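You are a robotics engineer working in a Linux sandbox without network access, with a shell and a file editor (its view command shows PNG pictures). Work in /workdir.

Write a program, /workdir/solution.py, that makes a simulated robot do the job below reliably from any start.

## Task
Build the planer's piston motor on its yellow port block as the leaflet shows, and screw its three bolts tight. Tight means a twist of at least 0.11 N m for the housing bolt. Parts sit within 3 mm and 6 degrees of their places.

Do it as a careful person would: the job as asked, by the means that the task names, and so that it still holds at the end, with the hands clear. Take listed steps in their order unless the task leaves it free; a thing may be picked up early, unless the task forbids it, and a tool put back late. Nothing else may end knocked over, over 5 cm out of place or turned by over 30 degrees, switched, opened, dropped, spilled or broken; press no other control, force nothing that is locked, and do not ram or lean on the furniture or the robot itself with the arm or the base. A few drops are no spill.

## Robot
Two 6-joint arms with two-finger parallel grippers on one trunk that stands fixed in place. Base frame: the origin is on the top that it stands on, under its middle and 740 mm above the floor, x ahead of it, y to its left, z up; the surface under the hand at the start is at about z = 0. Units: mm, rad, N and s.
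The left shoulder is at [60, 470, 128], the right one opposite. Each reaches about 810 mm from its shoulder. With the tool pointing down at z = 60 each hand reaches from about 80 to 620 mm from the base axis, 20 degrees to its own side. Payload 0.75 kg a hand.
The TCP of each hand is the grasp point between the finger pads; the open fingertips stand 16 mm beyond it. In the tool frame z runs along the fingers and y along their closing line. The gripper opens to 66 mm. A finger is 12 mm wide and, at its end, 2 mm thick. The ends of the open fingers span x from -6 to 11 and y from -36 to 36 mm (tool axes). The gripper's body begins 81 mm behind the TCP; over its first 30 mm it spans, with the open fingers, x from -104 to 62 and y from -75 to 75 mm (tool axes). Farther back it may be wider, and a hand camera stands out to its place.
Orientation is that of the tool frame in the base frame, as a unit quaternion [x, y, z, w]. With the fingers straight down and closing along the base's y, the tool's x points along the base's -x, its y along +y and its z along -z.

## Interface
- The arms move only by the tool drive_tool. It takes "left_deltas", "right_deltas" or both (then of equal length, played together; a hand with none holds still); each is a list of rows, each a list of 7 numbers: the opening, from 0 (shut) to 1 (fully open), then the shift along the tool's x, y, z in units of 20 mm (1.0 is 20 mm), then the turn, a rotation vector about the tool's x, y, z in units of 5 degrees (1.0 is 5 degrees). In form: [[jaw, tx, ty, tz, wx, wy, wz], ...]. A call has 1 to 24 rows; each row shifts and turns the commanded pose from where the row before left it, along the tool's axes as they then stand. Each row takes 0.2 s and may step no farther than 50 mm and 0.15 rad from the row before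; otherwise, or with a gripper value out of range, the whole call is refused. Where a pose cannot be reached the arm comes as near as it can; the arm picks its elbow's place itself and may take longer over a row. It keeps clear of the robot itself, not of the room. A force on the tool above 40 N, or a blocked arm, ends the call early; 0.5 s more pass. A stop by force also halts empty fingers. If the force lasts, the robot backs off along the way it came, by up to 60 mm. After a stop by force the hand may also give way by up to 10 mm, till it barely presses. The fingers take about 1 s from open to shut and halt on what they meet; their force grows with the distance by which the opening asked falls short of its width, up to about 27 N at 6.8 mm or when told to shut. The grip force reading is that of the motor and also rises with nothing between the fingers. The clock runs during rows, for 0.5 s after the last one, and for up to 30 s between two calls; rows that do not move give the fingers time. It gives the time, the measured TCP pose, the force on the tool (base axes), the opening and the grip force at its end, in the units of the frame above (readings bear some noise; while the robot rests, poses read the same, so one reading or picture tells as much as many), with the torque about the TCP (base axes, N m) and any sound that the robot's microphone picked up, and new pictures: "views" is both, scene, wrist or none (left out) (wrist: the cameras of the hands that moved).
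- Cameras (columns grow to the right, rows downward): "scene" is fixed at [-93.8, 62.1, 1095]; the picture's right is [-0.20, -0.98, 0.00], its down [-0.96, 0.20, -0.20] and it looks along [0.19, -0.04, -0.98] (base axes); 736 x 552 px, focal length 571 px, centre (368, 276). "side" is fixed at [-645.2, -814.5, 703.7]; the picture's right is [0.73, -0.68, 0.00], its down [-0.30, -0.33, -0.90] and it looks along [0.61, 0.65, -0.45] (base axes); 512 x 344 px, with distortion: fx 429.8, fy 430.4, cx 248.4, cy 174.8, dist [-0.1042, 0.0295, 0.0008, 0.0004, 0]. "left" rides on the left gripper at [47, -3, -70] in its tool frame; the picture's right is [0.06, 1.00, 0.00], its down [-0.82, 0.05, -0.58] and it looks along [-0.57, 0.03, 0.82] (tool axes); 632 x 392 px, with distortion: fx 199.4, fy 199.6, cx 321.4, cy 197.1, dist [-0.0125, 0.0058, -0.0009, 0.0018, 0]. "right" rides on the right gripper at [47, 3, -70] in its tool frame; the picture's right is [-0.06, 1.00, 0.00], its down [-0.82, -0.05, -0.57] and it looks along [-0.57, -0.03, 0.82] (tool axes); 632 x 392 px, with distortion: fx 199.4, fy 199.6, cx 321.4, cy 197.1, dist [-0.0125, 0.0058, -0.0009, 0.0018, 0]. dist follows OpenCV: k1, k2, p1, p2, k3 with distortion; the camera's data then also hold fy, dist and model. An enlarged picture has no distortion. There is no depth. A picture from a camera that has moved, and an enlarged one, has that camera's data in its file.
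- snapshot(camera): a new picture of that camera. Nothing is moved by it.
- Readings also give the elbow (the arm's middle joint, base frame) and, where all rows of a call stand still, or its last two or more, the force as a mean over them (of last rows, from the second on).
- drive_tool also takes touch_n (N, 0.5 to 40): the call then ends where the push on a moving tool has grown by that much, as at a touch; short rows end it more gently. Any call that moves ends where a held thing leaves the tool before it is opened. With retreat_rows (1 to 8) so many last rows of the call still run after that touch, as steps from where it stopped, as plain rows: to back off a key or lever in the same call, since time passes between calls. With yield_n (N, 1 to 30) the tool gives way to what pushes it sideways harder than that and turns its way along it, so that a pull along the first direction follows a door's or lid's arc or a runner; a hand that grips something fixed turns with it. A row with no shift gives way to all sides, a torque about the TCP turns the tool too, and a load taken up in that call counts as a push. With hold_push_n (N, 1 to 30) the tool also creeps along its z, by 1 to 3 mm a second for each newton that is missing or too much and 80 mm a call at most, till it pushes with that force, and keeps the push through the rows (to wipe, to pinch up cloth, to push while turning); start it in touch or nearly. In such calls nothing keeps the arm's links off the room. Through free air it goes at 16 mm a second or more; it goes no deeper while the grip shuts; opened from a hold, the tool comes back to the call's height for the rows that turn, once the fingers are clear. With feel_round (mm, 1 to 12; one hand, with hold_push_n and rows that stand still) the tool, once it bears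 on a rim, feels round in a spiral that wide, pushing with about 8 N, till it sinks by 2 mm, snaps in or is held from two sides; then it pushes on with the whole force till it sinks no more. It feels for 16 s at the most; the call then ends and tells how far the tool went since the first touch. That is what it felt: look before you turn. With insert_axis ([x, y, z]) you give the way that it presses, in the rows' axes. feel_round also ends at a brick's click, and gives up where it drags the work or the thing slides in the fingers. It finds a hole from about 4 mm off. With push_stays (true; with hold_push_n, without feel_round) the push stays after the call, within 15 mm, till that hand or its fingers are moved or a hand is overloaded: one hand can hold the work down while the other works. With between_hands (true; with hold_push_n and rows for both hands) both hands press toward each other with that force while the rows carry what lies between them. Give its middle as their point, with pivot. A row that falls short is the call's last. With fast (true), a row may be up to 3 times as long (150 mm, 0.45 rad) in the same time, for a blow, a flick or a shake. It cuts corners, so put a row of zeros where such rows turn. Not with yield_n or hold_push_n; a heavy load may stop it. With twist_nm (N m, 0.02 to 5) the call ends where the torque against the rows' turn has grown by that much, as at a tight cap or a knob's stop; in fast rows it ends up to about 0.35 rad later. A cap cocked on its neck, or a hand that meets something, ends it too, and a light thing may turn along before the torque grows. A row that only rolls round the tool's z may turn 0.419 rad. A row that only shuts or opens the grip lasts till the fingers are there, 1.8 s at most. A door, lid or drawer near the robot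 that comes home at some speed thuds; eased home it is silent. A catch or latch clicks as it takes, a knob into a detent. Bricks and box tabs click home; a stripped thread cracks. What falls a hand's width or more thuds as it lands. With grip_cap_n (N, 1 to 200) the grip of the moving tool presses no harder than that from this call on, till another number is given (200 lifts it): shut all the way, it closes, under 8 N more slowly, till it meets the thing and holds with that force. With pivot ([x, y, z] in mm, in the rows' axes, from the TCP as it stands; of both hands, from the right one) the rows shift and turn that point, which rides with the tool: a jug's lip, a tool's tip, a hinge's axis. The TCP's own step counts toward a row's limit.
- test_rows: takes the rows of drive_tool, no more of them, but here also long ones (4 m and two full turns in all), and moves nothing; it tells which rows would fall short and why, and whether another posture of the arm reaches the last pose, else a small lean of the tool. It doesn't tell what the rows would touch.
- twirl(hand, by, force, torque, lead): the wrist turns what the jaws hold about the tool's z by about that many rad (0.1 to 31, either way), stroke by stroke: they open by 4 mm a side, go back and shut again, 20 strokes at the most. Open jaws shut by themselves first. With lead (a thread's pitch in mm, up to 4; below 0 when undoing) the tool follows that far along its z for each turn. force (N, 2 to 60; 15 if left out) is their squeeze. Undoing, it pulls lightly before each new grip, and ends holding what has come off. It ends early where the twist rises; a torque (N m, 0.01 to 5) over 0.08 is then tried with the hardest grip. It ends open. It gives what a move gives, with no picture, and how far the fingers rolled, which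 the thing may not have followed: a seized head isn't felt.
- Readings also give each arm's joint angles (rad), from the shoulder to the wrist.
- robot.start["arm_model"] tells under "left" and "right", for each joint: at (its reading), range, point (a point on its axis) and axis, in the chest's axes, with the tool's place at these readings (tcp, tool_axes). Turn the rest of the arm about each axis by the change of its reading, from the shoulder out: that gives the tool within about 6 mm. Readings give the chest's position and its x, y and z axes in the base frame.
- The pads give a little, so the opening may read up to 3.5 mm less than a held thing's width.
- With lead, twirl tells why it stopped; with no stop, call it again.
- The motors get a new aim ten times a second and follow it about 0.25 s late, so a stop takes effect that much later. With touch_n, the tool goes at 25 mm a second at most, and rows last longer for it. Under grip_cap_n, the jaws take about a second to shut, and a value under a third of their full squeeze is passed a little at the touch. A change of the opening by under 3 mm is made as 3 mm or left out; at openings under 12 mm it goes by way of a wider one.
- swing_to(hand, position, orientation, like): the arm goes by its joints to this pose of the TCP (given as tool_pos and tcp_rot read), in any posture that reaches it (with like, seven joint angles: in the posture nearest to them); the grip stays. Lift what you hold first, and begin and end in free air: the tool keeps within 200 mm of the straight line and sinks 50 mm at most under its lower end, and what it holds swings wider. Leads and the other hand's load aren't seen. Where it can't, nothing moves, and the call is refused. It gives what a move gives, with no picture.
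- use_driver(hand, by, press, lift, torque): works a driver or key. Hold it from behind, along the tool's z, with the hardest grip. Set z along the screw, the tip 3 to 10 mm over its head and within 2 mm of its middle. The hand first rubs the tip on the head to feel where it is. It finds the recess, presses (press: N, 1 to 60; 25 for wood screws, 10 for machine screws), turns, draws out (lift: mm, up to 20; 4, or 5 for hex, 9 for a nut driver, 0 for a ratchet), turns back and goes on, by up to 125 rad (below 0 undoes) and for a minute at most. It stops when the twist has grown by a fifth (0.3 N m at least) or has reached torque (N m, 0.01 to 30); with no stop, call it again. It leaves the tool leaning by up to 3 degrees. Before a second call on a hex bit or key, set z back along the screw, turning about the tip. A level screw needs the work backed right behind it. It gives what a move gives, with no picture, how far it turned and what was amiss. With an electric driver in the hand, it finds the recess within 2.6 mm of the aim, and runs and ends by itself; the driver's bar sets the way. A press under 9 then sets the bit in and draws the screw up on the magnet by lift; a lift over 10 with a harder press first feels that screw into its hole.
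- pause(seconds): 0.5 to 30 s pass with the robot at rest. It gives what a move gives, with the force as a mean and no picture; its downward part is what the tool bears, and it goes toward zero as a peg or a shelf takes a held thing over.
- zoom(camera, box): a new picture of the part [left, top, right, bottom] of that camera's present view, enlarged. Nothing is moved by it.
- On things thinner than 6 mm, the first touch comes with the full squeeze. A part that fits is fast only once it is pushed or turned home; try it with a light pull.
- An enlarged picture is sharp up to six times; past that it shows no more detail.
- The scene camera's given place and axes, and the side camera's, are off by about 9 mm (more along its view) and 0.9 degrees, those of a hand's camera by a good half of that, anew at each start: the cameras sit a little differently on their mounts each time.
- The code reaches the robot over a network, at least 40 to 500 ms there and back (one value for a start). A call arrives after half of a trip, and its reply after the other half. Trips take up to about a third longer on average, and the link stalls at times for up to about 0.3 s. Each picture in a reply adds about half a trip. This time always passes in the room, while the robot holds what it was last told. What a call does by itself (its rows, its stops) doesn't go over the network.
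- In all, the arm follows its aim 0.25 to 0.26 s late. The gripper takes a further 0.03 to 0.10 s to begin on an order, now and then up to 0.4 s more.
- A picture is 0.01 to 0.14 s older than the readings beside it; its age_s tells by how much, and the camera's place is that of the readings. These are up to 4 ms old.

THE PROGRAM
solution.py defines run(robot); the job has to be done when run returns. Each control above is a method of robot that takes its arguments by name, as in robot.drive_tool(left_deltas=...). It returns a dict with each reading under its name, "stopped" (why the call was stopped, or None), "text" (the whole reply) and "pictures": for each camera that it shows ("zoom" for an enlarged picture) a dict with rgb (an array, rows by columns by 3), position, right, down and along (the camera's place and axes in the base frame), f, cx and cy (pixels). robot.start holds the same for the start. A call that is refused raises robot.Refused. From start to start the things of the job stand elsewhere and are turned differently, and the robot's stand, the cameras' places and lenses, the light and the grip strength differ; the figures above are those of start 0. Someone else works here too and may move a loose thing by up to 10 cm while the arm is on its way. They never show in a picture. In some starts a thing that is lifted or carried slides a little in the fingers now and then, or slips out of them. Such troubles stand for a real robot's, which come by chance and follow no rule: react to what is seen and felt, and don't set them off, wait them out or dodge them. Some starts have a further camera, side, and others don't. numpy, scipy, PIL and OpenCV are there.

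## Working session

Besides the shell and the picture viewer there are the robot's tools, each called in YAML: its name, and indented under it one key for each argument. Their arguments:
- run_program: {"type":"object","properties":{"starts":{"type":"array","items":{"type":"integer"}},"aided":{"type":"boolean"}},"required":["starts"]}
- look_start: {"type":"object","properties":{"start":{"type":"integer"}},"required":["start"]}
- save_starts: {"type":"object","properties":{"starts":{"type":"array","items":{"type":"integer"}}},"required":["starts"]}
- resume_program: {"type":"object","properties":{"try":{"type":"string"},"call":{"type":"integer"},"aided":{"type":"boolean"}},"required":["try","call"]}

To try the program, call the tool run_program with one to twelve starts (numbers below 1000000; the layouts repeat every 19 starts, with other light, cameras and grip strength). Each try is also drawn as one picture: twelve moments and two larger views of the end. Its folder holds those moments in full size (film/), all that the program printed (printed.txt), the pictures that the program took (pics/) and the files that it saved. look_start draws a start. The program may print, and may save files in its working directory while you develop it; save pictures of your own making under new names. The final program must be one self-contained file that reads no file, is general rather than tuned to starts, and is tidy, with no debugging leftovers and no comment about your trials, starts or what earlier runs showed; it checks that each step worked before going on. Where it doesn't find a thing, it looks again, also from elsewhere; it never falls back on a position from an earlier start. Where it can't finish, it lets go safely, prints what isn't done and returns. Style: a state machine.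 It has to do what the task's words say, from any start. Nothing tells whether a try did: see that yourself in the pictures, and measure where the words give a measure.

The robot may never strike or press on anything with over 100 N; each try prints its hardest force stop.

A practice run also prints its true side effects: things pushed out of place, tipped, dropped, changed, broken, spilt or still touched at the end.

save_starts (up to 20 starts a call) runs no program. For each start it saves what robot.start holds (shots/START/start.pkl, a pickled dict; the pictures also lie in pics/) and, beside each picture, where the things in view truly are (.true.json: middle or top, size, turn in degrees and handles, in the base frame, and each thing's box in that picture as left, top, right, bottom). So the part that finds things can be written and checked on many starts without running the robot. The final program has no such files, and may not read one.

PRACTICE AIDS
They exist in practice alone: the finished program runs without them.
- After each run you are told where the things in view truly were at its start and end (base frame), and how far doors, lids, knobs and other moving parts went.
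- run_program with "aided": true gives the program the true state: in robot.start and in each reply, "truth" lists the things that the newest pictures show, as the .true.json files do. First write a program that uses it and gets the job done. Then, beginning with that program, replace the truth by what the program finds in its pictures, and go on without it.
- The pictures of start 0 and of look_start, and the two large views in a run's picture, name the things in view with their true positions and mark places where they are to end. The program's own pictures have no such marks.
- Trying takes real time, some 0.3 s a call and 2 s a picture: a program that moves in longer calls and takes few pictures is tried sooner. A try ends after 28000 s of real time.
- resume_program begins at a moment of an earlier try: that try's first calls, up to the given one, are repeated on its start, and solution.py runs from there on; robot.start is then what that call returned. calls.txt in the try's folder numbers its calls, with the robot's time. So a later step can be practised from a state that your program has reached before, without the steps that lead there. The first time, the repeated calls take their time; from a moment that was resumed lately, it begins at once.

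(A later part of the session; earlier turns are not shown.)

```bash
cd /workdir; ls; wc -l src/* dev/*.py; cat src/00_head.py src/10_shapes.py
```

```text
dev
pics
runs
shots
solution.py
src
start0
   71 src/00_head.py
  122 src/10_shapes.py
   36 src/15_parts.py
  194 src/20_vision.py
   12 dev/a1.py
   27 dev/a2.py
   13 dev/a3.py
   15 dev/a4.py
   27 dev/a5.py
   61 dev/a6.py
   26 dev/a7.py
   18 dev/a8.py
   12 dev/a9.py
   53 dev/base0.py
   31 dev/e1.py
   24 dev/e2.py
   28 dev/kin.py
   15 dev/lib.py
   15 dev/plot.py
   14 dev/show.py
  814 total
"""Builds the piston motor on its port block and tightens the three housing bolts.

Every part is found and followed by fitting a model of its edges to the pictures. The hands are
steered joint by joint, with the joints' friction allowed for, until the held part is seen to stand
over its place. Units: mm, rad and N; poses are 4 x 4 matrices.
"""
import cv2
import numpy as np
from scipy.spatial.transform import Rotation

DEG = np.pi / 180
UP = np.array([0.0, 0.0, 1.0])


# ---------------------------------------------------------------------------------------- poses

def pose(position=(0, 0, 0), rotation=None):
    T = np.eye(4)
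    T[:3, 3] = position
    if rotation is not None:
        T[:3, :3] = rotation
    return T


def rot(vector):
    return cv2.Rodrigues(np.asarray(vector, float))[0]


def rotvec(R):
    return Rotation.from_matrix(R).as_rotvec()


def upright(x=0.0, y=0.0, z=0.0, yaw=0.0):
    return pose((x, y, z), rot(UP * yaw))


def inv(T):
    return pose(-T[:3, :3].T @ T[:3, 3], T[:3, :3].T)


def apply(T, points):
    return np.asarray(points, float) @ T[:3, :3].T + T[:3, 3]


def moved(T, twist):
    """T shifted by twist[:3] and turned about its own origin by twist[3:], both in outer axes."""
    return pose(T[:3, 3] + twist[:3], rot(twist[3:]) @ T[:3, :3])


def twist_between(A, B):
    """The twist that takes pose A to pose B."""
    return np.r_[B[:3, 3] - A[:3, 3], rotvec(B[:3, :3] @ A[:3, :3].T)]


def yaw_of(T):
    return np.arctan2(T[1, 0] - T[0, 1], T[0, 0] + T[1, 1])


def tilt_of(T):
    return np.arccos(np.clip(T[2, 2], -1, 1))


def wrap(angle, period=2 * np.pi):
    return (angle + period / 2) % period - period / 2


def ring(radius, count, phase=0.0):
    angles = phase + 2 * np.pi * np.arange(count) / count
    return np.c_[radius * np.cos(angles), radius * np.sin(angles)]


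# --------------------------------------------------------------------------------------- shapes

def outline(discs, grow, spacing=1.0):
    """Evenly spaced points and outward normals on the convex hull of discs (x, y, radius)."""
    normals = ring(1.0, 720, 0.001)
    owner = np.argmax(normals @ discs[:, :2].T + discs[:, 2], axis=1)
    rim = discs[owner, :2] + normals * (discs[owner, 2:] + grow)
    rim, normals = np.r_[rim, rim[:1]], np.r_[normals, normals[:1]]
    along = np.r_[0, np.cumsum(np.linalg.norm(np.diff(rim, axis=0), axis=1))]
    count = max(12, int(along[-1] / spacing))
    stations = (np.arange(count) + 0.5) * along[-1] / count
    both = np.array([np.interp(stations, along, column) for column in np.c_[rim, normals].T]).T
    return both[:, :2], both[:, 2:]


def radii_between(profile, z0, z1):
    """The radii of a profile [(radius, z), ...] at the two ends of a slab, or None outside it."""
    for (ra, za), (rb, zb) in zip(profile, profile[1:]):
        if za <= z0 and z1 <= zb and zb > za:
            return [ra + (rb - ra) * (z - za) / (zb - za) for z in (z0, z1)]
    return None


class Solid:
    """An upright solid with round holes.

    Its cross-section is the convex hull of `discs`, grown by the radius that `profile` gives for
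    each height. `holes` is a list of (centres, profile). Profiles run from the bottom up; a third
    entry False in a profile's point marks an edge that is too faint to be looked for.
    """

    def __init__(self, profile, holes=(), discs=((0, 0, 0),), spacing=1.0):
        self.discs = np.array(discs, float)
        self.profile = [point[:2] for point in profile]
        self.rims = [(self.discs, point[0], point[1], 1) for point in profile if point[2:] != (False,)]
        bores = []
        for centres, bore in holes:
            centres = np.array(centres, float).reshape(-1, 2)
            bores.append((centres, [point[:2] for point in bore]))
            self.rims += [(np.array([[x, y, 0]]), point[0], point[1], -1)
                          for point in bore if point[2:] != (False,) for x, y in centres]
        self.spacing = spacing
        self.faces = ring(1.0, 48)
        self.support = (self.faces @ self.discs[:, :2].T + self.discs[:, 2]).max(axis=1)
        levels = sorted({z for _, z in self.profile} | {z for _, bore in bores for _, z in bore})
        self.slabs = []
        for z0, z1 in zip(levels, levels[1:]):
            outer = radii_between(self.profile, z0, z1)
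            inner = [(centres, radii_between(bore, z0, z1)) for centres, bore in bores]
            if outer is not None:
                self.slabs.append((z0, z1, outer, [hole for hole in inner if hole[1] is not None]))

    def edges(self):
        """Points on the solid's rims, with the rims' directions there."""
        points, tangents = [np.zeros((0, 3))], [np.zeros((0, 3))]
        for discs, grow, z, _ in self.rims:
            rim, normals = outline(discs, grow, self.spacing)
            points.append(np.c_[rim, np.full(len(rim), z)])
            tangents.append(np.c_[-normals[:, 1], normals[:, 0], np.zeros(len(rim))])
        return np.vstack(points), np.vstack(tangents)

    def limbs(self, eye):
        """Points on the lines where a round solid's sides turn away from the eye."""
        points, tangents = [np.zeros((0, 3))], [np.zeros((0, 3))]
        centre = self.discs[0, :2]
        offset = eye[:2] - centre
        reach, bearing = np.hypot(*offset), np.arctan2(offset[1], offset[0])
        for (ra, za), (rb, zb) in zip(self.profile, self.profile[1:]):
            if len(self.discs) == 1 and ra == rb and zb - za > 2.5 and reach > 1.2 * ra:
                heights = np.arange(za + 0.5, zb - 0.4, self.spacing)
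                for angle in bearing + np.arccos(ra / reach) * np.array([-1, 1]):
                    points.append(np.c_[np.tile(centre + ring(ra, 1, angle)[0], (len(heights), 1)), heights])
                    tangents.append(np.tile(UP, (len(heights), 1)))
        return np.vstack(points), np.vstack(tangents)

    def hides(self, points, eye, slack):
        """Which points the solid hides from the eye; it counts as thinner all round by `slack`."""
        hidden = np.zeros(len(points), bool)
        rays = eye - points
        rise = np.where(np.abs(rays[:, 2]) < 1e-6, 1e-6, rays[:, 2])
        for z0, z1, outer, holes in self.slabs:
            t = np.clip((np.array([[z0 + 0.02], [z1 - 0.02]]) - points[:, 2]) / rise, 0, 1)
            index = np.flatnonzero((t[0] != t[1]) & ~hidden)
            ends = points[index] + t[:, index, None] * rays[index]
            share = (ends[..., 2] - z0) / (z1 - z0)
            crossed = self._crosses(ends[..., :2], outer[0] + (outer[1] - outer[0]) * share - slack)
            for centres, (ra, rb) in holes:
                gaps = np.linalg.norm(ends[:, :, None, :2] - centres, axis=3)
                crossed &= ~(gaps < (ra + (rb - ra) * share + slack)[..., None]).all(axis=0).any(axis=1)
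            hidden[index[crossed]] = True
        return hidden

    def _crosses(self, ends, radii):
        if len(self.discs) == 1:
            a, step = ends[0] - self.discs[0, :2], ends[1] - ends[0]
            s = np.clip(-(a * step).sum(axis=1) / ((step ** 2).sum(axis=1) + 1e-9), 0, 1)
            return np.any([np.linalg.norm(a + u[:, None] * step, axis=1) < radii[0] + u * (radii[1] - radii[0])
                           for u in (s, 0 * s, 0 * s + 1)], axis=0)
        a, b = ends @ self.faces.T - self.support - radii[..., None]
        s = a / np.where(a == b, 1e-9, a - b)
        enter = np.where(a > 0, np.where(b > 0, 2, s), 0).max(axis=1)
        leave = np.where((b > 0) & (a <= 0), s, 1).min(axis=1)
        return enter < leave


class Shape:
    """A rigid thing made of solids. It looks the same after a turn by `period` about its z."""

    def __init__(self, name, solids, period=0.0):
        self.name, self.solids, self.period = name, solids, period
        self.points, self.tangents = map(np.vstack, zip(*[solid.edges() for solid in solids]))
        self.height = max(solid.profile[-1][1] for solid in solids)
        self.radius = np.hypot(*self.points[:, :2].T).max()

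    def contours(self, eye):
        parts = [(self.points, self.tangents)] + [solid.limbs(eye) for solid in self.solids]
        return map(np.vstack, zip(*parts))

    def hides(self, points, eye, slack):
        return np.any([solid.hides(points, eye, slack) for solid in self.solids], axis=0)
```

```bash
cd /workdir; cat src/15_parts.py src/20_vision.py
```

```text
AXIS = (0, 0)
LUGS = ring(47, 3)
BORES = ring(21.5, 9)
FLANGE = [(x, y, 10) for x, y in LUGS] + [(0, 0, 39)]
WASHERS = [(x, y) for x in (-63, 63) for y in (-73, 73)]
PINS = [(-24, 0), (24, 0)]
BLOCK = Shape("port block", [
    Solid([(0, 0), (0, 8)], discs=[(x, y, 8) for x in (-67, 67) for y in (-77, 77)], spacing=2),
    *[Solid([(6.7, 8, False), (6.7, 9)], discs=[(x, y, 0)]) for x, y in WASHERS],
    Solid([(0, 8), (0, 42)], [(LUGS, [(4.2, 20, False), (4.2, 39.5), (6.5, 42)])], FLANGE),
    Solid([(32.5, 42, False), (32.5, 44), (31.5, 45)]),
    Solid([(10, 45), (10, 53), (8, 55)], [(AXIS, [(5, 45), (5, 53.5), (6.5, 55)])]),
    *[Solid([(2, 45), (2, 49, False)], discs=[(x, y, 0)], spacing=0.7) for x, y in PINS],
])
VALVE = Shape("valve plate", [Solid([(29.5, 0), (29.5, 5)], [
    (AXIS, [(10.5, 0), (10.5, 3.8), (11.7, 5)]), (PINS, [(2.8, 0), (2.8, 3.8), (4, 5)])])], np.pi)
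BARREL = Shape("cylinder barrel", [
    Solid([(30, 0), (30, 40)], [(BORES, [(6.4, 5, False), (6.4, 39.2), (7.2, 40)])]),
    Solid([(10, 40), (10, 47), (9, 48)], [(AXIS, [(7.5, 40, False), (7.5, 47), (8.3, 48)])])], 40 * DEG)
GUIDE = Shape("ball guide", [Solid([(14.5, 0), (14.5, 7), (12, 7), (12, 13), (11.2, 14)],
                                   [(AXIS, [(10.5, 0), (10.5, 14)])], spacing=0.6)])
RETAINER = Shape("piston retainer", [Solid([(30, 0), (30, 4)], [
    (AXIS, [(12.5, 0), (12.5, 4)]), (BORES, [(6.6, 0), (6.6, 4)])])], 40 * DEG)
PISTON = Shape("piston", [Solid([(6, 0), (6, 37), (4, 38, False), (4, 42, False), (7, 42), (7, 49)], spacing=0.5)])
SHAFT = Shape("drive shaft", [Solid([(7.5, 0), (7.5, 55), (9.5, 55), (9.5, 65), (8, 66), (8, 105.5), (6.5, 107)], spacing=0.6)])
THRUST = Shape("thrust plate", [Solid([(29.5, 0), (29.5, 5)], [(AXIS, [(10, 0), (10, 3.8), (11.2, 5)])])])
HOUSING = Shape("motor housing", [
    Solid([(38, 0), (38, 74, False)]),
    *[Solid([(9, 0), (9, 74, False)], discs=[(x, y, 0)]) for x, y in LUGS],
    Solid([(0, 74), (0, 82)], [(LUGS, [(4.5, 74, False), (4.5, 80.5), (6, 82)])], FLANGE),
    Solid([(15, 82), (15, 98)], [(AXIS, [(8.8, 82, False), (8.8, 98)])])], 120 * DEG)
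BOLT = Shape("housing bolt", [
    Solid([(4, 0), (4, 92, False), (8.5, 92), (8.5, 93.5)], spacing=0.6),
    Solid([(0, 93.5), (0, 101)], discs=[(x, y, 0) for x, y in ring(7.5, 6)], spacing=0.6)], 60 * DEG)


# --------------------------------------------------------------------------------------- vision

class View:
    """A picture without distortion. `mask` marks the pixels that the fingers cover."""

    def __init__(self, picture):
        self.rgb = picture["rgb"]
        self.f = picture["f"]
        self.centre = np.array([picture["cx"], picture["cy"]]) - 0.5
        axes = np.array([picture["right"], picture["down"], picture["along"]], float).T
        self.given = pose(picture["position"], Rotation.from_matrix(axes).as_matrix())
        self.image = cv2.GaussianBlur(32 * np.sqrt(self.rgb.astype(np.float32) + 16), (0, 0), 0.8)
        self.mask = np.zeros(self.rgb.shape[:2], np.uint8)

    def project(self, points):
        """Pixels of points given in the camera's frame."""
        return self.f * points[..., :2] / np.maximum(points[..., 2:], 1.0) + self.centre

    def shows(self, pixels, border=3):
        height, width = self.mask.shape
        u, v = np.round(pixels).astype(int).T
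        inside = (u >= border) & (u < width - border) & (v >= border) & (v < height - border)
        inside[inside] = self.mask[v[inside], u[inside]] == 0
        return inside

    def sample(self, image, pixels):
        u, v = (np.ascontiguousarray(pixels[..., i], np.float32) for i in (0, 1))
        return cv2.remap(image, u, v, cv2.INTER_LINEAR, borderMode=cv2.BORDER_REPLICATE)

    def normals(self, points, tangents):
        """Pixels of edge points, and the edges' normals in the picture."""
        pixels = self.project(points)
        step = self.project(points + 0.01 * tangents) - pixels
        step /= np.linalg.norm(step, axis=1, keepdims=True) + 1e-12
        return pixels, np.c_[step[:, 1], -step[:, 0]]

    def crossings(self, pixels, normals, reach):
        """Offsets and strengths (0 to 1) of the picture's edges that cross the given normals."""
        offsets = np.arange(-reach - 2, reach + 3, dtype=float)
        along = np.c_[-normals[:, 1], normals[:, 0]]
        line = pixels[:, None] + offsets[:, None] * normals[:, None]
        left, middle, right = (self.sample(self.image, line + k * along[:, None]) for k in (-1.2, 0, 1.2))
        smooth = (left + middle + right) / 3
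        slope = np.linalg.norm(smooth[:, 2:] - smooth[:, :-2], axis=2) / 2
        askew = np.linalg.norm(right - left, axis=2)[:, 2:-2] / 2.4
        before, here, after = slope[:, :-2], slope[:, 1:-1], slope[:, 2:]
        peak = (here > before) & (here >= after)
        shift = np.where(peak, 0.5 * (before - after) / np.minimum(before - 2 * here + after, -1e-6), 0)
        clear = np.maximum(here - 1.5 * askew, 0)
        return offsets[2:-2] + shift, np.where(peak, clear ** 2 / (clear ** 2 + 12.0 ** 2), 0)


def visible_edges(view, things, others=()):
    """The edge points of `things` that the view shows, with their directions, in the camera's frame.

    `things` and `others`, which only hide, are lists of (shape, pose in the camera's frame).
    """
    points, tangents, owners = [], [], []
    for number, (shape, T) in enumerate(things):
        p, t = shape.contours(inv(T)[:3, 3])
        points.append(apply(T, p))
        tangents.append(t @ T[:3, :3].T)
        owners.append(np.full(len(p), number))
    points, tangents, owners = np.vstack(points), np.vstack(tangents), np.concatenate(owners)
    keep = np.flatnonzero((points[:, 2] > 10) & view.shows(view.project(points)))
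    for group, slack in ((others, -1.0), (things, 0.12)):
        for shape, T in group:
            back = inv(T)
            keep = keep[~shape.hides(apply(back, points[keep]), back[:3, 3], slack)]
    return points[keep], tangents[keep], owners[keep]


class Fit:
    """A pose in the camera's frame, how well the picture bears it out, and what it tells of it."""

    def __init__(self, T, support=0.0, count=0, information=np.zeros((6, 6))):
        self.T, self.support, self.count, self.information = T, support, count, information


def pixel_jacobian(view, points, normals, origin):
    """How edge points move along their normals under a twist about `origin`."""
    scale = view.f / points[:, 2:]
    pull = scale * np.c_[normals, -(normals * points[:, :2]).sum(axis=1) / points[:, 2]]
    return np.c_[pull, np.cross(points - origin, pull)]


def fit_edges(view, things, T, spread, others=(), blur=3.0):
    """Refines the pose T, in the camera's frame, of a rigid group of (shape, pose in the group).

    `spread` is how far T may be off along and about its own axes (or their 6 x 6 covariance), and
    `blur` how many pixels its edges may be off.
    """
    spread = np.asarray(spread, float)
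    axes = np.kron(np.eye(2), T[:3, :3])
    stiffness = axes @ np.linalg.inv(np.diag(spread ** 2) if spread.ndim == 1 else spread) @ axes.T
    prior, result = T, Fit(T)
    for stage, sigma in enumerate([s for s in (12, 8, 5, 3, 2, 1.4) if s <= blur] + [1.0, 0.8]):
        if stage % 2 == 0:
            points, tangents, _ = visible_edges(view, [(shape, T @ place) for shape, place in things], others)
            if len(points) < 12:
                return Fit(prior)
            local, local_tangents = apply(inv(T), points), tangents @ T[:3, :3]
        anchors, normals = view.normals(apply(T, local), local_tangents @ T[:3, :3].T)
        offsets, strengths = view.crossings(anchors, normals, int(2.5 * sigma + 2))
        for _ in range(6):
            points = apply(T, local)
            gaps = offsets - ((view.project(points) - anchors) * normals).sum(axis=1)[:, None]
            votes = strengths * np.exp(-0.5 * (gaps / sigma) ** 2)
            total = votes.sum(axis=1)
            pulls = (votes * gaps).sum(axis=1) / (total + 1e-9)
            weights = total / (total + 0.25) / (6 * sigma ** 2)
            J = pixel_jacobian(view, points, normals, T[:3, 3])
            information = J.T @ (J * weights[:, None])
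            step = np.linalg.solve(information + stiffness,
                                   J.T @ (weights * pulls) + stiffness @ twist_between(T, prior))
            T = moved(T, step)
        result = Fit(T, votes.max(axis=1).mean(), len(points), information)
    return result


def shift_search(view, things, T, reach, others=()):
    """T turned about the camera so that the group's edges lie best on the picture's, up to `reach` pixels."""
    points, tangents, _ = visible_edges(view, [(shape, T @ place) for shape, place in things], others)
    if len(points) < 12:
        return T
    pixels, normals = view.normals(points, tangents)
    scale = min(1.0, 24 / reach)
    reach = int(np.ceil(reach * scale))
    field = edge_field(cv2.resize(view.image, None, fx=scale, fy=scale, interpolation=cv2.INTER_AREA))
    field = cv2.copyMakeBorder(field, *[reach + 1] * 4, cv2.BORDER_CONSTANT, value=0)
    u, v = np.round((pixels + 0.5) * scale - 0.5).astype(int).T + 1
    template = np.zeros((np.ptp(v) + 1, np.ptp(u) + 1, 2), np.float32)
    np.add.at(template, (v - v.min(), u - u.min()), doubled(normals))
    window = field[v.min():v.max() + 2 * reach + 1, u.min():u.max() + 2 * reach + 1]
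    shift = (np.array(cv2.minMaxLoc(cv2.matchTemplate(window, template, cv2.TM_CCORR))[3]) - reach) / scale
    middle = pixels.mean(axis=0) - view.centre
    a, b = (np.r_[p, view.f] / np.linalg.norm(np.r_[p, view.f]) for p in (middle, middle + shift))
    return pose(rotation=rot(np.cross(a, b))) @ T


def doubled(directions):
    """Directions as vectors at twice their angle, so that opposite ones are alike."""
    x, y = directions[..., 0], directions[..., 1]
    return np.stack([x * x - y * y, 2 * x * y], axis=-1)


def edge_field(image, soften=1.0):
    """Each pixel's edge direction as a doubled vector, of length near 1 on a clear edge."""
    slopes = np.stack([cv2.Sobel(image, cv2.CV_32F, 1, 0), cv2.Sobel(image, cv2.CV_32F, 0, 1)], axis=-1) / 8
    field = doubled(slopes).sum(axis=2) / ((slopes ** 2).sum(axis=(2, 3)) + 14.0 ** 2)[..., None]
    return cv2.GaussianBlur(field.astype(np.float32), (0, 0), soften)


def plan_search(view, camera, shape, floor, area, cell, yaws, count=1, apart=12.0):
    """The `count` places where an upright shape standing at height `floor` matches the picture best.

    `area` is (x0, y0, x1, y1). Gives (score, pose) pairs, best first.
    """
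    eye = camera[:3, 3]
    middle = np.array([area[0] + area[2], area[1] + area[3], 2 * floor]) / 2
    margin = int(shape.radius / cell) + 2
    xs, ys = (area[i] + cell * np.arange(-margin, int((area[i + 2] - area[i]) / cell) + margin + 1) for i in (0, 1))
    grid = np.stack(np.meshgrid(xs, ys), axis=-1)
    shown = shape.points[~shape.hides(shape.points, eye - middle, 0.12), 2]
    levels = [z for z in np.unique(shown) if (shown == z).sum() > 0.6 * (shape.points[:, 2] == z).sum()]
    pixel = np.linalg.norm(eye - middle) / view.f
    image = cv2.GaussianBlur(view.image, (0, 0), max(0.3, 0.4 * cell / pixel))
    fields = {}
    for z in levels:
        pixels = view.project(apply(inv(camera), np.dstack([grid, np.full(grid.shape[:2], floor + z)])))
        seen = view.shows(pixels.reshape(-1, 2)).reshape(grid.shape[:2])
        fields[z] = edge_field(view.sample(image, pixels)) * seen[..., None]
    best, best_yaw = np.full((len(ys) - 2 * margin, len(xs) - 2 * margin), -1.0), 0.0
    for yaw in yaws:
        R = rot(UP * yaw)
        keep = np.isin(shape.points[:, 2], levels) & ~shape.hides(shape.points, (eye - middle) @ R, 0.12)
        points, tangents = shape.points[keep] @ R.T, shape.tangents[keep] @ R.T
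        score = 0
        for z in levels:
            on = shape.points[keep, 2] == z
            template = np.zeros((2 * margin + 1, 2 * margin + 1, 2), np.float32)
            u, v = np.round(points[on, :2] / cell).astype(int).T + margin
            np.add.at(template, (v, u), -doubled(tangents[on]) / len(points))
            score = score + cv2.matchTemplate(fields[z], template, cv2.TM_CCORR)
        best_yaw = np.where(score > best, yaw, best_yaw)
        best = np.maximum(best, score)
    places = []
    for _ in range(count):
        v, u = np.unravel_index(best.argmax(), best.shape)
        places.append((best[v, u], upright(xs[u + margin], ys[v + margin], floor, best_yaw[v, u])))
        cv2.circle(best, (int(u), int(v)), int(apart / cell), -1.0, -1)
    return places
```

```bash
cd /workdir; cat dev/lib.py dev/show.py dev/plot.py dev/kin.py dev/base0.py
```

```text
import glob,sys,pickle
sys.path.insert(0,'/workdir/dev')
for _f in sorted(glob.glob('/workdir/src/[0-8]*.py')): exec(compile(open(_f).read(),_f,'exec'))
from show import load,pics,sheet
from PIL import Image
np.set_printoptions(linewidth=200,suppress=True,precision=2)
def overlay(view,things,others=(),k=2,color=(0,255,0),im=None):
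    if im is None: im=cv2.resize(view.rgb,None,fx=k,fy=k,interpolation=cv2.INTER_CUBIC)
    p,t,o=visible_edges(view,things,others)
    for u,v in np.round((view.project(p)+.5)*k-.5).astype(int): im[v,u]=color
    return im
def crop_to(im,view,things,k=2,pad=20):
    p,t,o=visible_edges(view,things); q=(view.project(p)+.5)*k
    a=np.maximum(q.min(0)-pad,0).astype(int); b=(q.max(0)+pad).astype(int)
    return im[a[1]:b[1],a[0]:b[0]]
import pickle,sys,numpy as np
from PIL import Image, ImageDraw
def load(run): return pickle.load(open(f'/workdir/runs/{run}/log.pkl','rb'))
def pics(log):
    out=[]
    for i,(n,tag,k,o) in enumerate(log):
        for c,p in (o.get('pictures') or {}).items(): out.append((i,tag,k.get('camera',c),p))
    return out
def sheet(ims,path,cols=3,w=632,h=392):
    rows=(len(ims)+cols-1)//cols
    W=Image.new('RGB',(w*cols,h*rows))
    for j,(t,im) in enumerate(ims):
        I=Image.fromarray(im); I.thumbnail((w,h)); ImageDraw.Draw(I).text((3,3),t,fill=(255,0,255)); W.paste(I,((j%cols)*w,(j//cols)*h))
    W.save(path)
import numpy as np, cv2
def plot(series,w=320,h=260,title='',lim=None):
    im=np.full((h,w,3),255,'u1'); X=np.concatenate([s[0] for s in series]);Y=np.concatenate([s[1] for s in series])
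    x0,x1,y0,y1=lim or (X.min(),X.max()+1e-9,Y.min(),Y.max()+1e-9)
    f=lambda x,y:(int(30+(x-x0)/(x1-x0)*(w-40)),int(h-20-(y-y0)/(y1-y0)*(h-40)))
    if y0<0<y1: cv2.line(im,f(x0,0),f(x1,0),(200,200,200))
    if x0<0<x1: cv2.line(im,f(0,y0),f(0,y1),(200,200,200))
    cols=[(200,0,0),(0,0,200),(0,150,0),(200,120,0),(150,0,150),(0,150,150)]*9
    for s,c in zip(series,cols):
        P=[f(*p) for p in zip(s[0],s[1])]
        if len(s)<3:
            for a,b in zip(P,P[1:]): cv2.line(im,a,b,c,1,cv2.LINE_AA)
        for a in P: cv2.circle(im,a,2,c,-1)
    for t,p in ((title,(60,12)),('%.1f'%y1,(0,22)),('%.1f'%y0,(0,h-22)),('%.1f'%x0,(25,h-4)),('%.1f'%x1,(w-45,h-4))): cv2.putText(im,t,p,0,.4,(0,0,0))
    return im
import numpy as np
from scipy.spatial.transform import Rotation as Rot
J=[0,1,3,4,5,6]
class Kin:
    def __init__(s,start,side):
        m=start['arm_model'][side]
        s.q0=np.array(m['at'])[J]; s.pt=np.array(m['point'])[J]+start['chest position']; ax=np.array(m['axis'])[J]; s.ax=ax/np.linalg.norm(ax,axis=1)[:,None]
        s.p0=np.array(m['tcp'])+start['chest position']; R=np.array(m['tool_axes']); 
        s.R0=Rot.from_matrix(R.T).as_matrix()
    def fk(s,q,jac=False):
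        R=np.eye(3); t=np.zeros(3); A=[];P=[]
        for i in range(6):
            A.append(R@s.ax[i]); P.append(R@s.pt[i]+t)
            Ri=Rot.from_rotvec(s.ax[i]*(q[i]-s.q0[i])).as_matrix()
            t=t+R@(s.pt[i]-Ri@s.pt[i]); R=R@Ri
        p=R@s.p0+t; Rt=R@s.R0
        if jac:
            A=np.array(A);P=np.array(P)
            return p,Rt,np.vstack([np.cross(A,p-P).T,A.T])
        return p,Rt
    def ik(s,p,R,q):
        q=np.array(q,float)
        for _ in range(50):
            a,B,Jm=s.fk(q,True)
            e=np.r_[p-a,Rot.from_matrix(R@B.T).as_rotvec()]
            d=np.linalg.solve(Jm,e); d*=min(1,0.3/(np.abs(d).max()+1e-12)); q+=d
            if np.abs(d).max()<1e-8: break
        return q
import numpy as np, pickle, time, os
from scipy.spatial.transform import Rotation as Rot
DOWN = np.diag([-1.,1.,-1.])
def Rz(deg): return Rot.from_euler('z',deg,degrees=True).as_matrix()
def down(deg): return Rz(deg)@DOWN
LOG=[]
class Rec:
    def __init__(s, robot): s.r=robot; s.start=robot.start; s.Refused=robot.Refused; s.last=robot.start; s.tag=''; LOG.append(('start','',{},robot.start))
    def __getattr__(s,n):
        f=getattr(s.r,n)
        def g(**k):
            t=time.time()
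            o=f(**k)
            o=dict(o); o['wall']=time.time()-t
            LOG.append((n,s.tag,k,o))
            if 'left_tool_pos' in o: s.last=o
            return o
        return g
def dump():
    pickle.dump(LOG,open('log.pkl','wb'))
class Arm:
    def __init__(s,rob,side):
        s.rob=rob; s.side=side; s.p,s.R=s.read(); s.jaw=1.0
    def read(s):
        o=s.rob.last
        return np.array(o[s.side+'_tool_pos']), Rot.from_quat(o[s.side+'_tcp_rot']).as_matrix()
    def rows(s,p,R,step=30,rstep=0.12,jaw=None):
        if jaw is not None: s.jaw=jaw
        p=np.array(p,float)
        rv=Rot.from_matrix(s.R.T@R).as_rotvec()
        n=int(max(1,np.ceil(np.linalg.norm(p-s.p)/step),np.ceil(np.linalg.norm(rv)/rstep)))
        rows=[]; d=(p-s.p)/n; dR=Rot.from_rotvec(rv/n).as_matrix()
        for i in range(n):
            rows.append([s.jaw,*(s.R.T@d/20),*np.degrees(rv/n)/5])
            s.R=s.R@dR
        s.p=p; s.R=R
        return [[float(v) for v in r] for r in rows]
    def play(s,rows,show=True,**k):
        for i in range(0,len(rows),24):
            o=s.rob.drive_tool(**{s.side+'_deltas':rows[i:i+24]},views='none',**k)
            if o['stopped']: print('STOP',o['stopped']); break
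        if show: s.show()
        return o
    def show(s):
        p,R=s.read(); o=s.rob.last
        print(s.rob.tag,s.side,'t',o['time'],'cmd',s.p.round(1),'err',(p-s.p).round(1),'rerr',np.degrees(Rot.from_matrix(R@s.R.T).as_rotvec()).round(2),'F',o[s.side+'_force'],'w',o[s.side+'_grip_width'],'wall',round(o.get('wall',0),2))
    def move(s,p,R=None,still=0,step=30,jaw=None,**k):
        R=s.R if R is None else R
        rows=s.rows(p,R,step=step,jaw=jaw)+[[s.jaw,0,0,0,0,0,0]]*still
        return s.play(rows,**k)
    def zoom(s,z,c=(316,196)):
        w,h=316/z,196/z
        return s.rob.zoom(camera=s.side,box=[c[0]-w,c[1]-h,c[0]+w,c[1]+h])
```

View /workdir/start0/pics/000_scene.png

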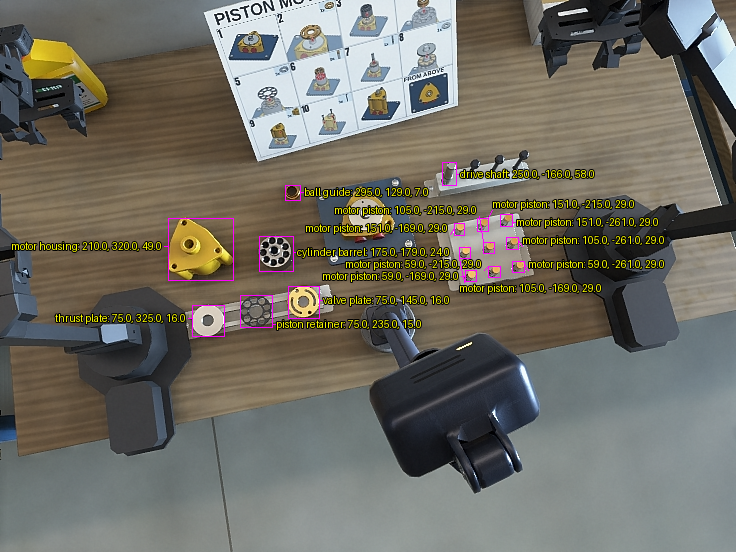

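```bash
cd /workdir; ls runs runs/001_start0 runs/003_start0 runs/003_start0/pics | head -100; cat dev/e1.py dev/e2.py dev/a6.py dev/a8.py dev/a9.py
```

```text
runs:
001_start0
003_start0
004_start0
004_start1
004_start2

runs/001_start0:
calls.txt
film
film.png
pics
printed.txt
solution.py
z0.png
z1.png
z10.png
z2.png
z3.png
z4.png
z5.png
z6.png
z7.png
z8.png
z9.png

runs/003_start0:
calls.txt
film
film.png
log.pkl
pics
printed.txt
solution.py

runs/003_start0/pics:
000_left.json
000_left.png
000_right.json
000_right.png
000_scene.json
000_scene.png
000_side.json
000_side.png
004_left.json
004_left.png
005_zoom.json
005_zoom.png
006_side.json
006_side.png
007_scene.json
007_scene.png
009_left.json
009_left.png
010_zoom.json
010_zoom.png
011_zoom.json
011_zoom.png
049_zoom.json
049_zoom.png
050_zoom.json
050_zoom.png
053_zoom.json
053_zoom.png
054_zoom.json
054_zoom.png
059_zoom.json
059_zoom.png
060_zoom.json
060_zoom.png
064_zoom.json
064_zoom.png
065_zoom.json
065_zoom.png
068_zoom.json
068_zoom.png
070_zoom.json
070_zoom.png
075_zoom.json
075_zoom.png
076_zoom.json
076_zoom.png
081_zoom.json
081_zoom.png
082_zoom.json
082_zoom.png
087_zoom.json
087_zoom.png
088_zoom.json
088_zoom.png
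095_zoom.json
095_zoom.png
096_zoom.json
096_zoom.png
101_zoom.json
101_zoom.png
102_zoom.json
102_zoom.png
107_zoom.json
107_zoom.png
def run(robot):
    rob=Rec(robot)
    try: main(rob)
    finally: dump()
def main(rob):
    print(os.getcwd(), os.listdir('.'))
    L=Arm(rob,'left'); R=Arm(rob,'right')
    rob.tag='L up'; o=L.move([330,400,260],down(-30)); print(o['text'])
    rob.tag='L block'; L.move([205,0,220],down(-73),still=2)
    rob.snapshot(camera='left'); L.zoom(2)
    rob.snapshot(camera='side');rob.snapshot(camera='scene')
    rob.tag='L block low'; L.move([205,0,110],still=2)
    rob.snapshot(camera='left'); L.zoom(1); L.zoom(2,(316,150))
    rob.tag='still'; L.move(L.p,still=3); L.move(L.p,still=3)
    for d in ([1,0,0],[1,0,0],[1,0,0],[1,0,0],[-1,0,0],[-1,0,0],[-1,0,0],[-1,0,0],[-1,0,0],[-1,0,0],[0,1,0],[0,1,0],[0,1,0],[0,1,0],[0,-1,0],[0,-1,0],[0,-1,0],[0,-1,0],[0,0,1],[0,0,1],[0,0,1],[0,0,1],[0,0,-1],[0,0,-1],[0,0,-1],[0,0,-1]):
        rob.tag='step'+str(d); L.move(L.p+2*np.array(d),still=1)
    rob.tag='L block 2'; L.move([205,0,110],down(-20),still=2); L.zoom(1);L.zoom(2,(316,150))
    rob.tag='L block 3'; L.move([205,0,110],down(-130),still=2); L.zoom(1);L.zoom(2,(316,150))
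    rob.tag='L up'; L.move([205,60,180],down(-90))
    for n,p in (('valve',[75,145,70]),('ret',[75,235,70]),('thrust',[75,325,70])):
        rob.tag=n; L.move([p[0],p[1],150]); L.move(p,still=2); L.zoom(1); L.zoom(3,(316,150))
    L.move([100,300,180])
    for n,p in (('barrel',[175,179,100]),('guide',[295,129,70]),('housing',[210,320,150])):
        rob.tag=n; L.move([p[0],p[1],180]); L.move(p,still=2); L.zoom(1); L.zoom(3,(316,150)); L.move([p[0],p[1],180])
    L.move([250,380,260],down(-30))
    rob.tag='R'; R.move([180,-250,260],down(73))
    for n,p in (('pist',[105,-215,110]),('shaft',[250,-166,165]),('bolt',[250,-262,165])):
        rob.tag=n; R.move([p[0],p[1],200]); R.move(p,still=2); R.zoom(1); R.zoom(3,(316,150)); R.move([p[0],p[1],200])
    rob.tag='R block'; R.move([205,0,200]); R.move([205,0,110],still=2); R.zoom(1); R.zoom(2,(316,150))
    for j in (1,0.6,0.25,0):
        rob.tag='jaw%.2f'%j; R.move(R.p,jaw=j,still=3); R.zoom(1); R.zoom(2.5,(316,200))
def run(robot):
    rob=Rec(robot)
    try: main(rob)
    finally: dump()
class JArm(Arm):
    def sync(s,p,R):
        s.K=Kin(s.rob.start,s.side)
        o=s.rob.swing_to(hand=s.side,position=[float(v) for v in p],orientation=Rot.from_matrix(R).as_quat().tolist())
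        s.p=np.array(p,float); s.R=R; s.show()
    def q(s): return np.array(s.rob.last[s.side+'_joint angles'])[J]
    def qc(s): return s.K.ik(s.p,s.R,s.q())
    def goq(s,q,still=0,**k):
        p,R=s.K.fk(q); return s.move(p,R,still=still,**k)
def main(rob):
    for side,yaw in (('left',-73),('right',73)):
        A=JArm(rob,side); sg=1 if side=='left' else -1
        rob.tag='sync'; A.sync([300,sg*330,260],down(yaw/2))
        rob.tag='go'; A.move([210,0,200],down(yaw)); A.move([210,0,125],still=2)
        q0=A.qc(); amp=np.array([3,9,6,4,4,3])*1e-3
        for k in [1,2,3,4,5,4,3,2,1,0,-1,-2,-3,-4,-5,-4,-3,-2,-1,0,1,2,3,4]:
            rob.tag='tri'; A.goq(q0+k*amp*np.array([1,1,-1,1,1,1]),still=1,show=False); A.zoom(1.5,(316,140))
        for k in range(3):
            rob.tag='creep'; rob.pause(seconds=2); A.zoom(1.5,(316,140))
        rob.tag='away'; A.move([210,0,220],down(yaw)); A.move([280,sg*400,280],down(0))
from lib import *
from scipy.optimize import least_squares
log=load('003_start0'); P={i:p for i,t,c,p in pics(log)}
def undist(p):
    K=np.array([[p['f'],0,p['cx']-.5],[0,p['fy'],p['cy']-.5],[0,0,1]]); K2=K.copy(); K2[1,1]=p['f']
    q=dict(p); q['rgb']=cv2.undistort(p['rgb'],K,np.array(p['dist']),None,K2); return q
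starts=[pickle.load(open(f'../shots/{s}/start.pkl','rb')) for s in range(19)]
XN=pickle.load(open('xn.pkl','rb'))
# g: xa, xb, za, zb, y0, thick, near slope x, near slope y, far slope x, far slope y, outer slope x, outer slope y
g=np.array([8,-7,16,16,0,1.5,0.25,0.0,-0.13,0.0,0.3,0.2])
def lines(g,w):
    xa,xb,za,zb,y0,th,nx,ny,fx,fy,ox,oy=g; y=w/2+y0
    A=np.array([xa,y,za]);B=np.array([xb,y,zb]);A2=A+[0,th,0]
    segs=[(A,B,24),(B,B+45*np.array([fx,fy,-1]),45),(A,A+45*np.array([nx,ny,-1]),30),(A2,A2+45*np.array([ox,oy,-1]),45),(A,A2,3)]
    p=[];t=[]
    for a,b,n in segs:
        for s in (1,-1):
            m=np.array([1,s,1]); p.append((a+(b-a)*((np.arange(n)+.5)/n)[:,None])*m); t.append(np.tile((b-a)/np.linalg.norm(b-a)*m,(n,1)))
    return np.vstack(p),np.vstack(t)
class F:
    def __init__(s,g,w): s.p,s.t=lines(g,w)
    def contours(s,eye): return s.p,s.t
    def hides(s,p,e,k): return np.zeros(len(p),bool)
cams=[];views=[]
for s,st in enumerate(starts):
    for h in ('left','right'):
        cams.append(h); views.append((len(cams)-1,View(undist(st['pictures'][h])),66.))
for i in (96,97,99,100,102,103): views.append((1,View(P[i]),log[i-1][3].get('right_grip_width') or log[i-2][3]['right_grip_width']))
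for i in (9,10,41,44,48,52,56): views.append((0,View(P[i]),66.))
# init per camera by trying depths
T=[]
for c,h in enumerate(cams):
    v=views[c][1]; best=None
    for dz in (-9,-6,-3,0,3,6,9):
        T0=inv(XN[h]); T0[2,3]+=dz
        th=[(F(g,66),np.eye(4))]
        T1=shift_search(v,th,T0,20); T1=pose(T1[:3,3],T0[:3,:3])
        f=fit_edges(v,th,T1,[5,5,5,.01,.01,.01],blur=3)
        if best is None or f.support>best.support: best=f
    T.append(best.T)
for it,sig in enumerate((3,3,2,2,1.4,1,1,.8,.8)):
    n=len(g)+6*len(cams); H=np.zeros((n,n)); b=np.zeros(n); sup=[]
    for c,v,w in views:
        p,t=lines(g,w); pc=apply(T[c],p); px,nr=v.normals(pc,t@T[c][:3,:3].T); ok=v.shows(px)
        off,st=v.crossings(px,nr,int(2.5*sig+2)); vo=st*np.exp(-.5*(off/sig)**2); tot=vo.sum(1); pull=(vo*off).sum(1)/(tot+1e-9); wt=ok*tot/(tot+.25)/sig**2
        J=np.zeros((len(p),n)); Jp=pixel_jacobian(v,pc,nr,T[c][:3,3]); J[:,len(g)+6*c:len(g)+6*c+6]=Jp
        for k in range(len(g)):
            e=np.zeros(len(g)); e[k]=1e-4; J[:,k]=(((lines(g+e,w)[0]-p)/1e-4)@T[c][:3,:3].T*Jp[:,:3]).sum(1)
        H+=J.T@(J*wt[:,None]); b+=J.T@(wt*pull); sup.append(vo.max(1)[ok].mean())
    for c,h in enumerate(cams):
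        sl=slice(len(g)+6*c,len(g)+6*c+6); K=np.diag(1/np.array([3,3,4,.007,.007,.007])**2)
        # prior on the camera's own place
        p=T[c][:3,3]; A=np.eye(6); A[:3,3:]=np.array([[0,-p[2],p[1]],[p[2],0,-p[0]],[-p[1],p[0],0]])
        K=A.T@K@A; H[sl,sl]+=K; b[sl]+=K@twist_between(T[c],inv(XN[h]))
    H[np.arange(len(g)),np.arange(len(g))]+=1e-3
    d=np.linalg.solve(H,b); g=g+d[:len(g)]
    for c in range(len(cams)): T[c]=moved(T[c],d[len(g)+6*c:len(g)+6*c+6])
    print(sig,g.round(3).tolist(),np.mean(sup))
E=np.array([twist_between(XN[h],inv(T[c])) for c,h in enumerate(cams)]); E[:,3:]/=DEG
print(E.mean(0),E.std(0),np.abs(E).max(0),E[:2],np.array(sup))
sheet([('',overlay(v,[(F(g,w),T[c])],k=1.5)) for c,v,w in (views[39],views[43],views[45],views[5])],'/tmp/a.png',2,948,584)
from lib import *
from kin import Kin,J
def tool(o,h): return pose(o[h+'_tool_pos'],Rotation.from_quat(o[h+'_tcp_rot']).as_matrix())
tri=pickle.load(open('tri.pkl','rb'))
for run in ('003_start0','004_start0','004_start1','004_start2'):
  log=load(run); st=log[0][3]
  for side in ('left','right'):
    K=Kin(st,side); Xs=[]; A=[];B=[];C=[]
    for n,tag,k,o in log[1:]:
        if side+'_tool_pos' in o: last=o
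        if n=='zoom' and k['camera']==side:
            v=View(o['pictures']['zoom']); X=inv(tool(last,side))@v.given; Xs.append(np.r_[X[:3,3],1000*rotvec(X[:3,:3])])
            q=np.array(last[side+'_joint angles'])[J]; A.append(K.fk(q)[0]); B.append(last[side+'_tool_pos']); C.append(apply(v.given,apply(inv(pickle.load(open('xn.pkl','rb'))[side]),[0,0,0])))
    X0=inv(pose(K.p0,K.R0))@View(st['pictures'][side]).given
    Xs=np.array(Xs); print(run,side,np.median(Xs,0),Xs.std(0),'start',X0[:3,3],1000*rotvec(X0[:3,:3]))
    if (run,side) in tri:
        W=tri[run,side][2:,24:27]; print('    vs vision: fk',(np.array(A)[2:]-W).std(0),'pos',(np.array(B)[2:]-W).std(0),'pic',(np.array(C)[2:]-W).std(0))
print([k for k in log[5][3]], log[5][3]['text'][-200:])
from lib import *
log=load('003_start0'); P={i:p for i,t,c,p in pics(log)}
ims=[]
for i,sh,c in [(49,VALVE,(75,145,13)),(53,RETAINER,(75,235,13)),(57,THRUST,(75,325,13)),(62,BARREL,(175,179,0)),(67,GUIDE,(295,129,0)),(72,HOUSING,(205,320,0)),(79,PISTON,(105,-215,4)),(84,SHAFT,(250,-166,4)),(89,BOLT,(250,-258,4))]:
    v=View(P[i]); cam=moved(v.given,np.r_[0,0,7,0,0,0])
    yaws=np.arange(0,sh.period,4*DEG) if sh.period else [0]
    s,T=plan_search(v,cam,sh,c[2],(c[0]-22,c[1]-22,c[0]+22,c[1]+22),1.0,yaws)[0]
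    F=fit_edges(v,[(sh,np.eye(4))],inv(cam)@T,[8,8,8,.05,.05,.1],blur=8); W=cam@F.T
    print(sh.name,round(s,2),round(F.support,2),W[:3,3],yaw_of(W)/DEG,tilt_of(W)/DEG)
    th=[(sh,F.T)]; k=2 if sh.radius>20 else 2.7
    ims.append(('',crop_to(overlay(v,th,k=k),v,th,k)))
sheet(ims,'/tmp/a.png',3,600,600)
```

```bash
cd /workdir/runs/001_start0; python3 -c "
from PIL import Image
ims=[Image.open(f'z{i}.png') for i in range(11)]
W=Image.new('RGB',(4*460,3*345))
for j,i in enumerate(ims): W.paste(i.resize((460,345)),((j%4)*460,(j//4)*345))
W.save('/tmp/z.png')"; cd /workdir/dev; python3 a9.py
```

```text
valve plate 0.58 0.57 [ 70.94 140.2    9.18] 19.414619141366536 1.7841364968080842
piston retainer 0.64 0.56 [ 72.01 230.15  10.46] -0.5647411129862814 1.809627788402995
thrust plate 0.51 0.62 [ 73.31 320.42   9.75] 0.01893681445014063 1.5376711827617644
cylinder barrel 0.65 0.61 [173.67 176.75  -2.92] 3.4912222938258437 2.0478330025710916
ball guide 0.69 0.5 [292.24 127.29  -4.74] 0.15693764973356022 1.829772719822311
motor housing 0.45 0.47 [202.51 324.94  -2.68] 9.77851849840512 3.2115494814369616
piston 0.6 0.53 [ 121.68 -215.61    0.31] 0.20108793957824658 2.8049938805219745
drive shaft 0.41 0.37 [ 263.17 -168.7     2.59] 0.05836209495085476 2.1165767954543036
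housing bolt 0.55 0.66 [ 262.57 -258.41    1.55] 31.1358886596839 2.3240938804420495
```

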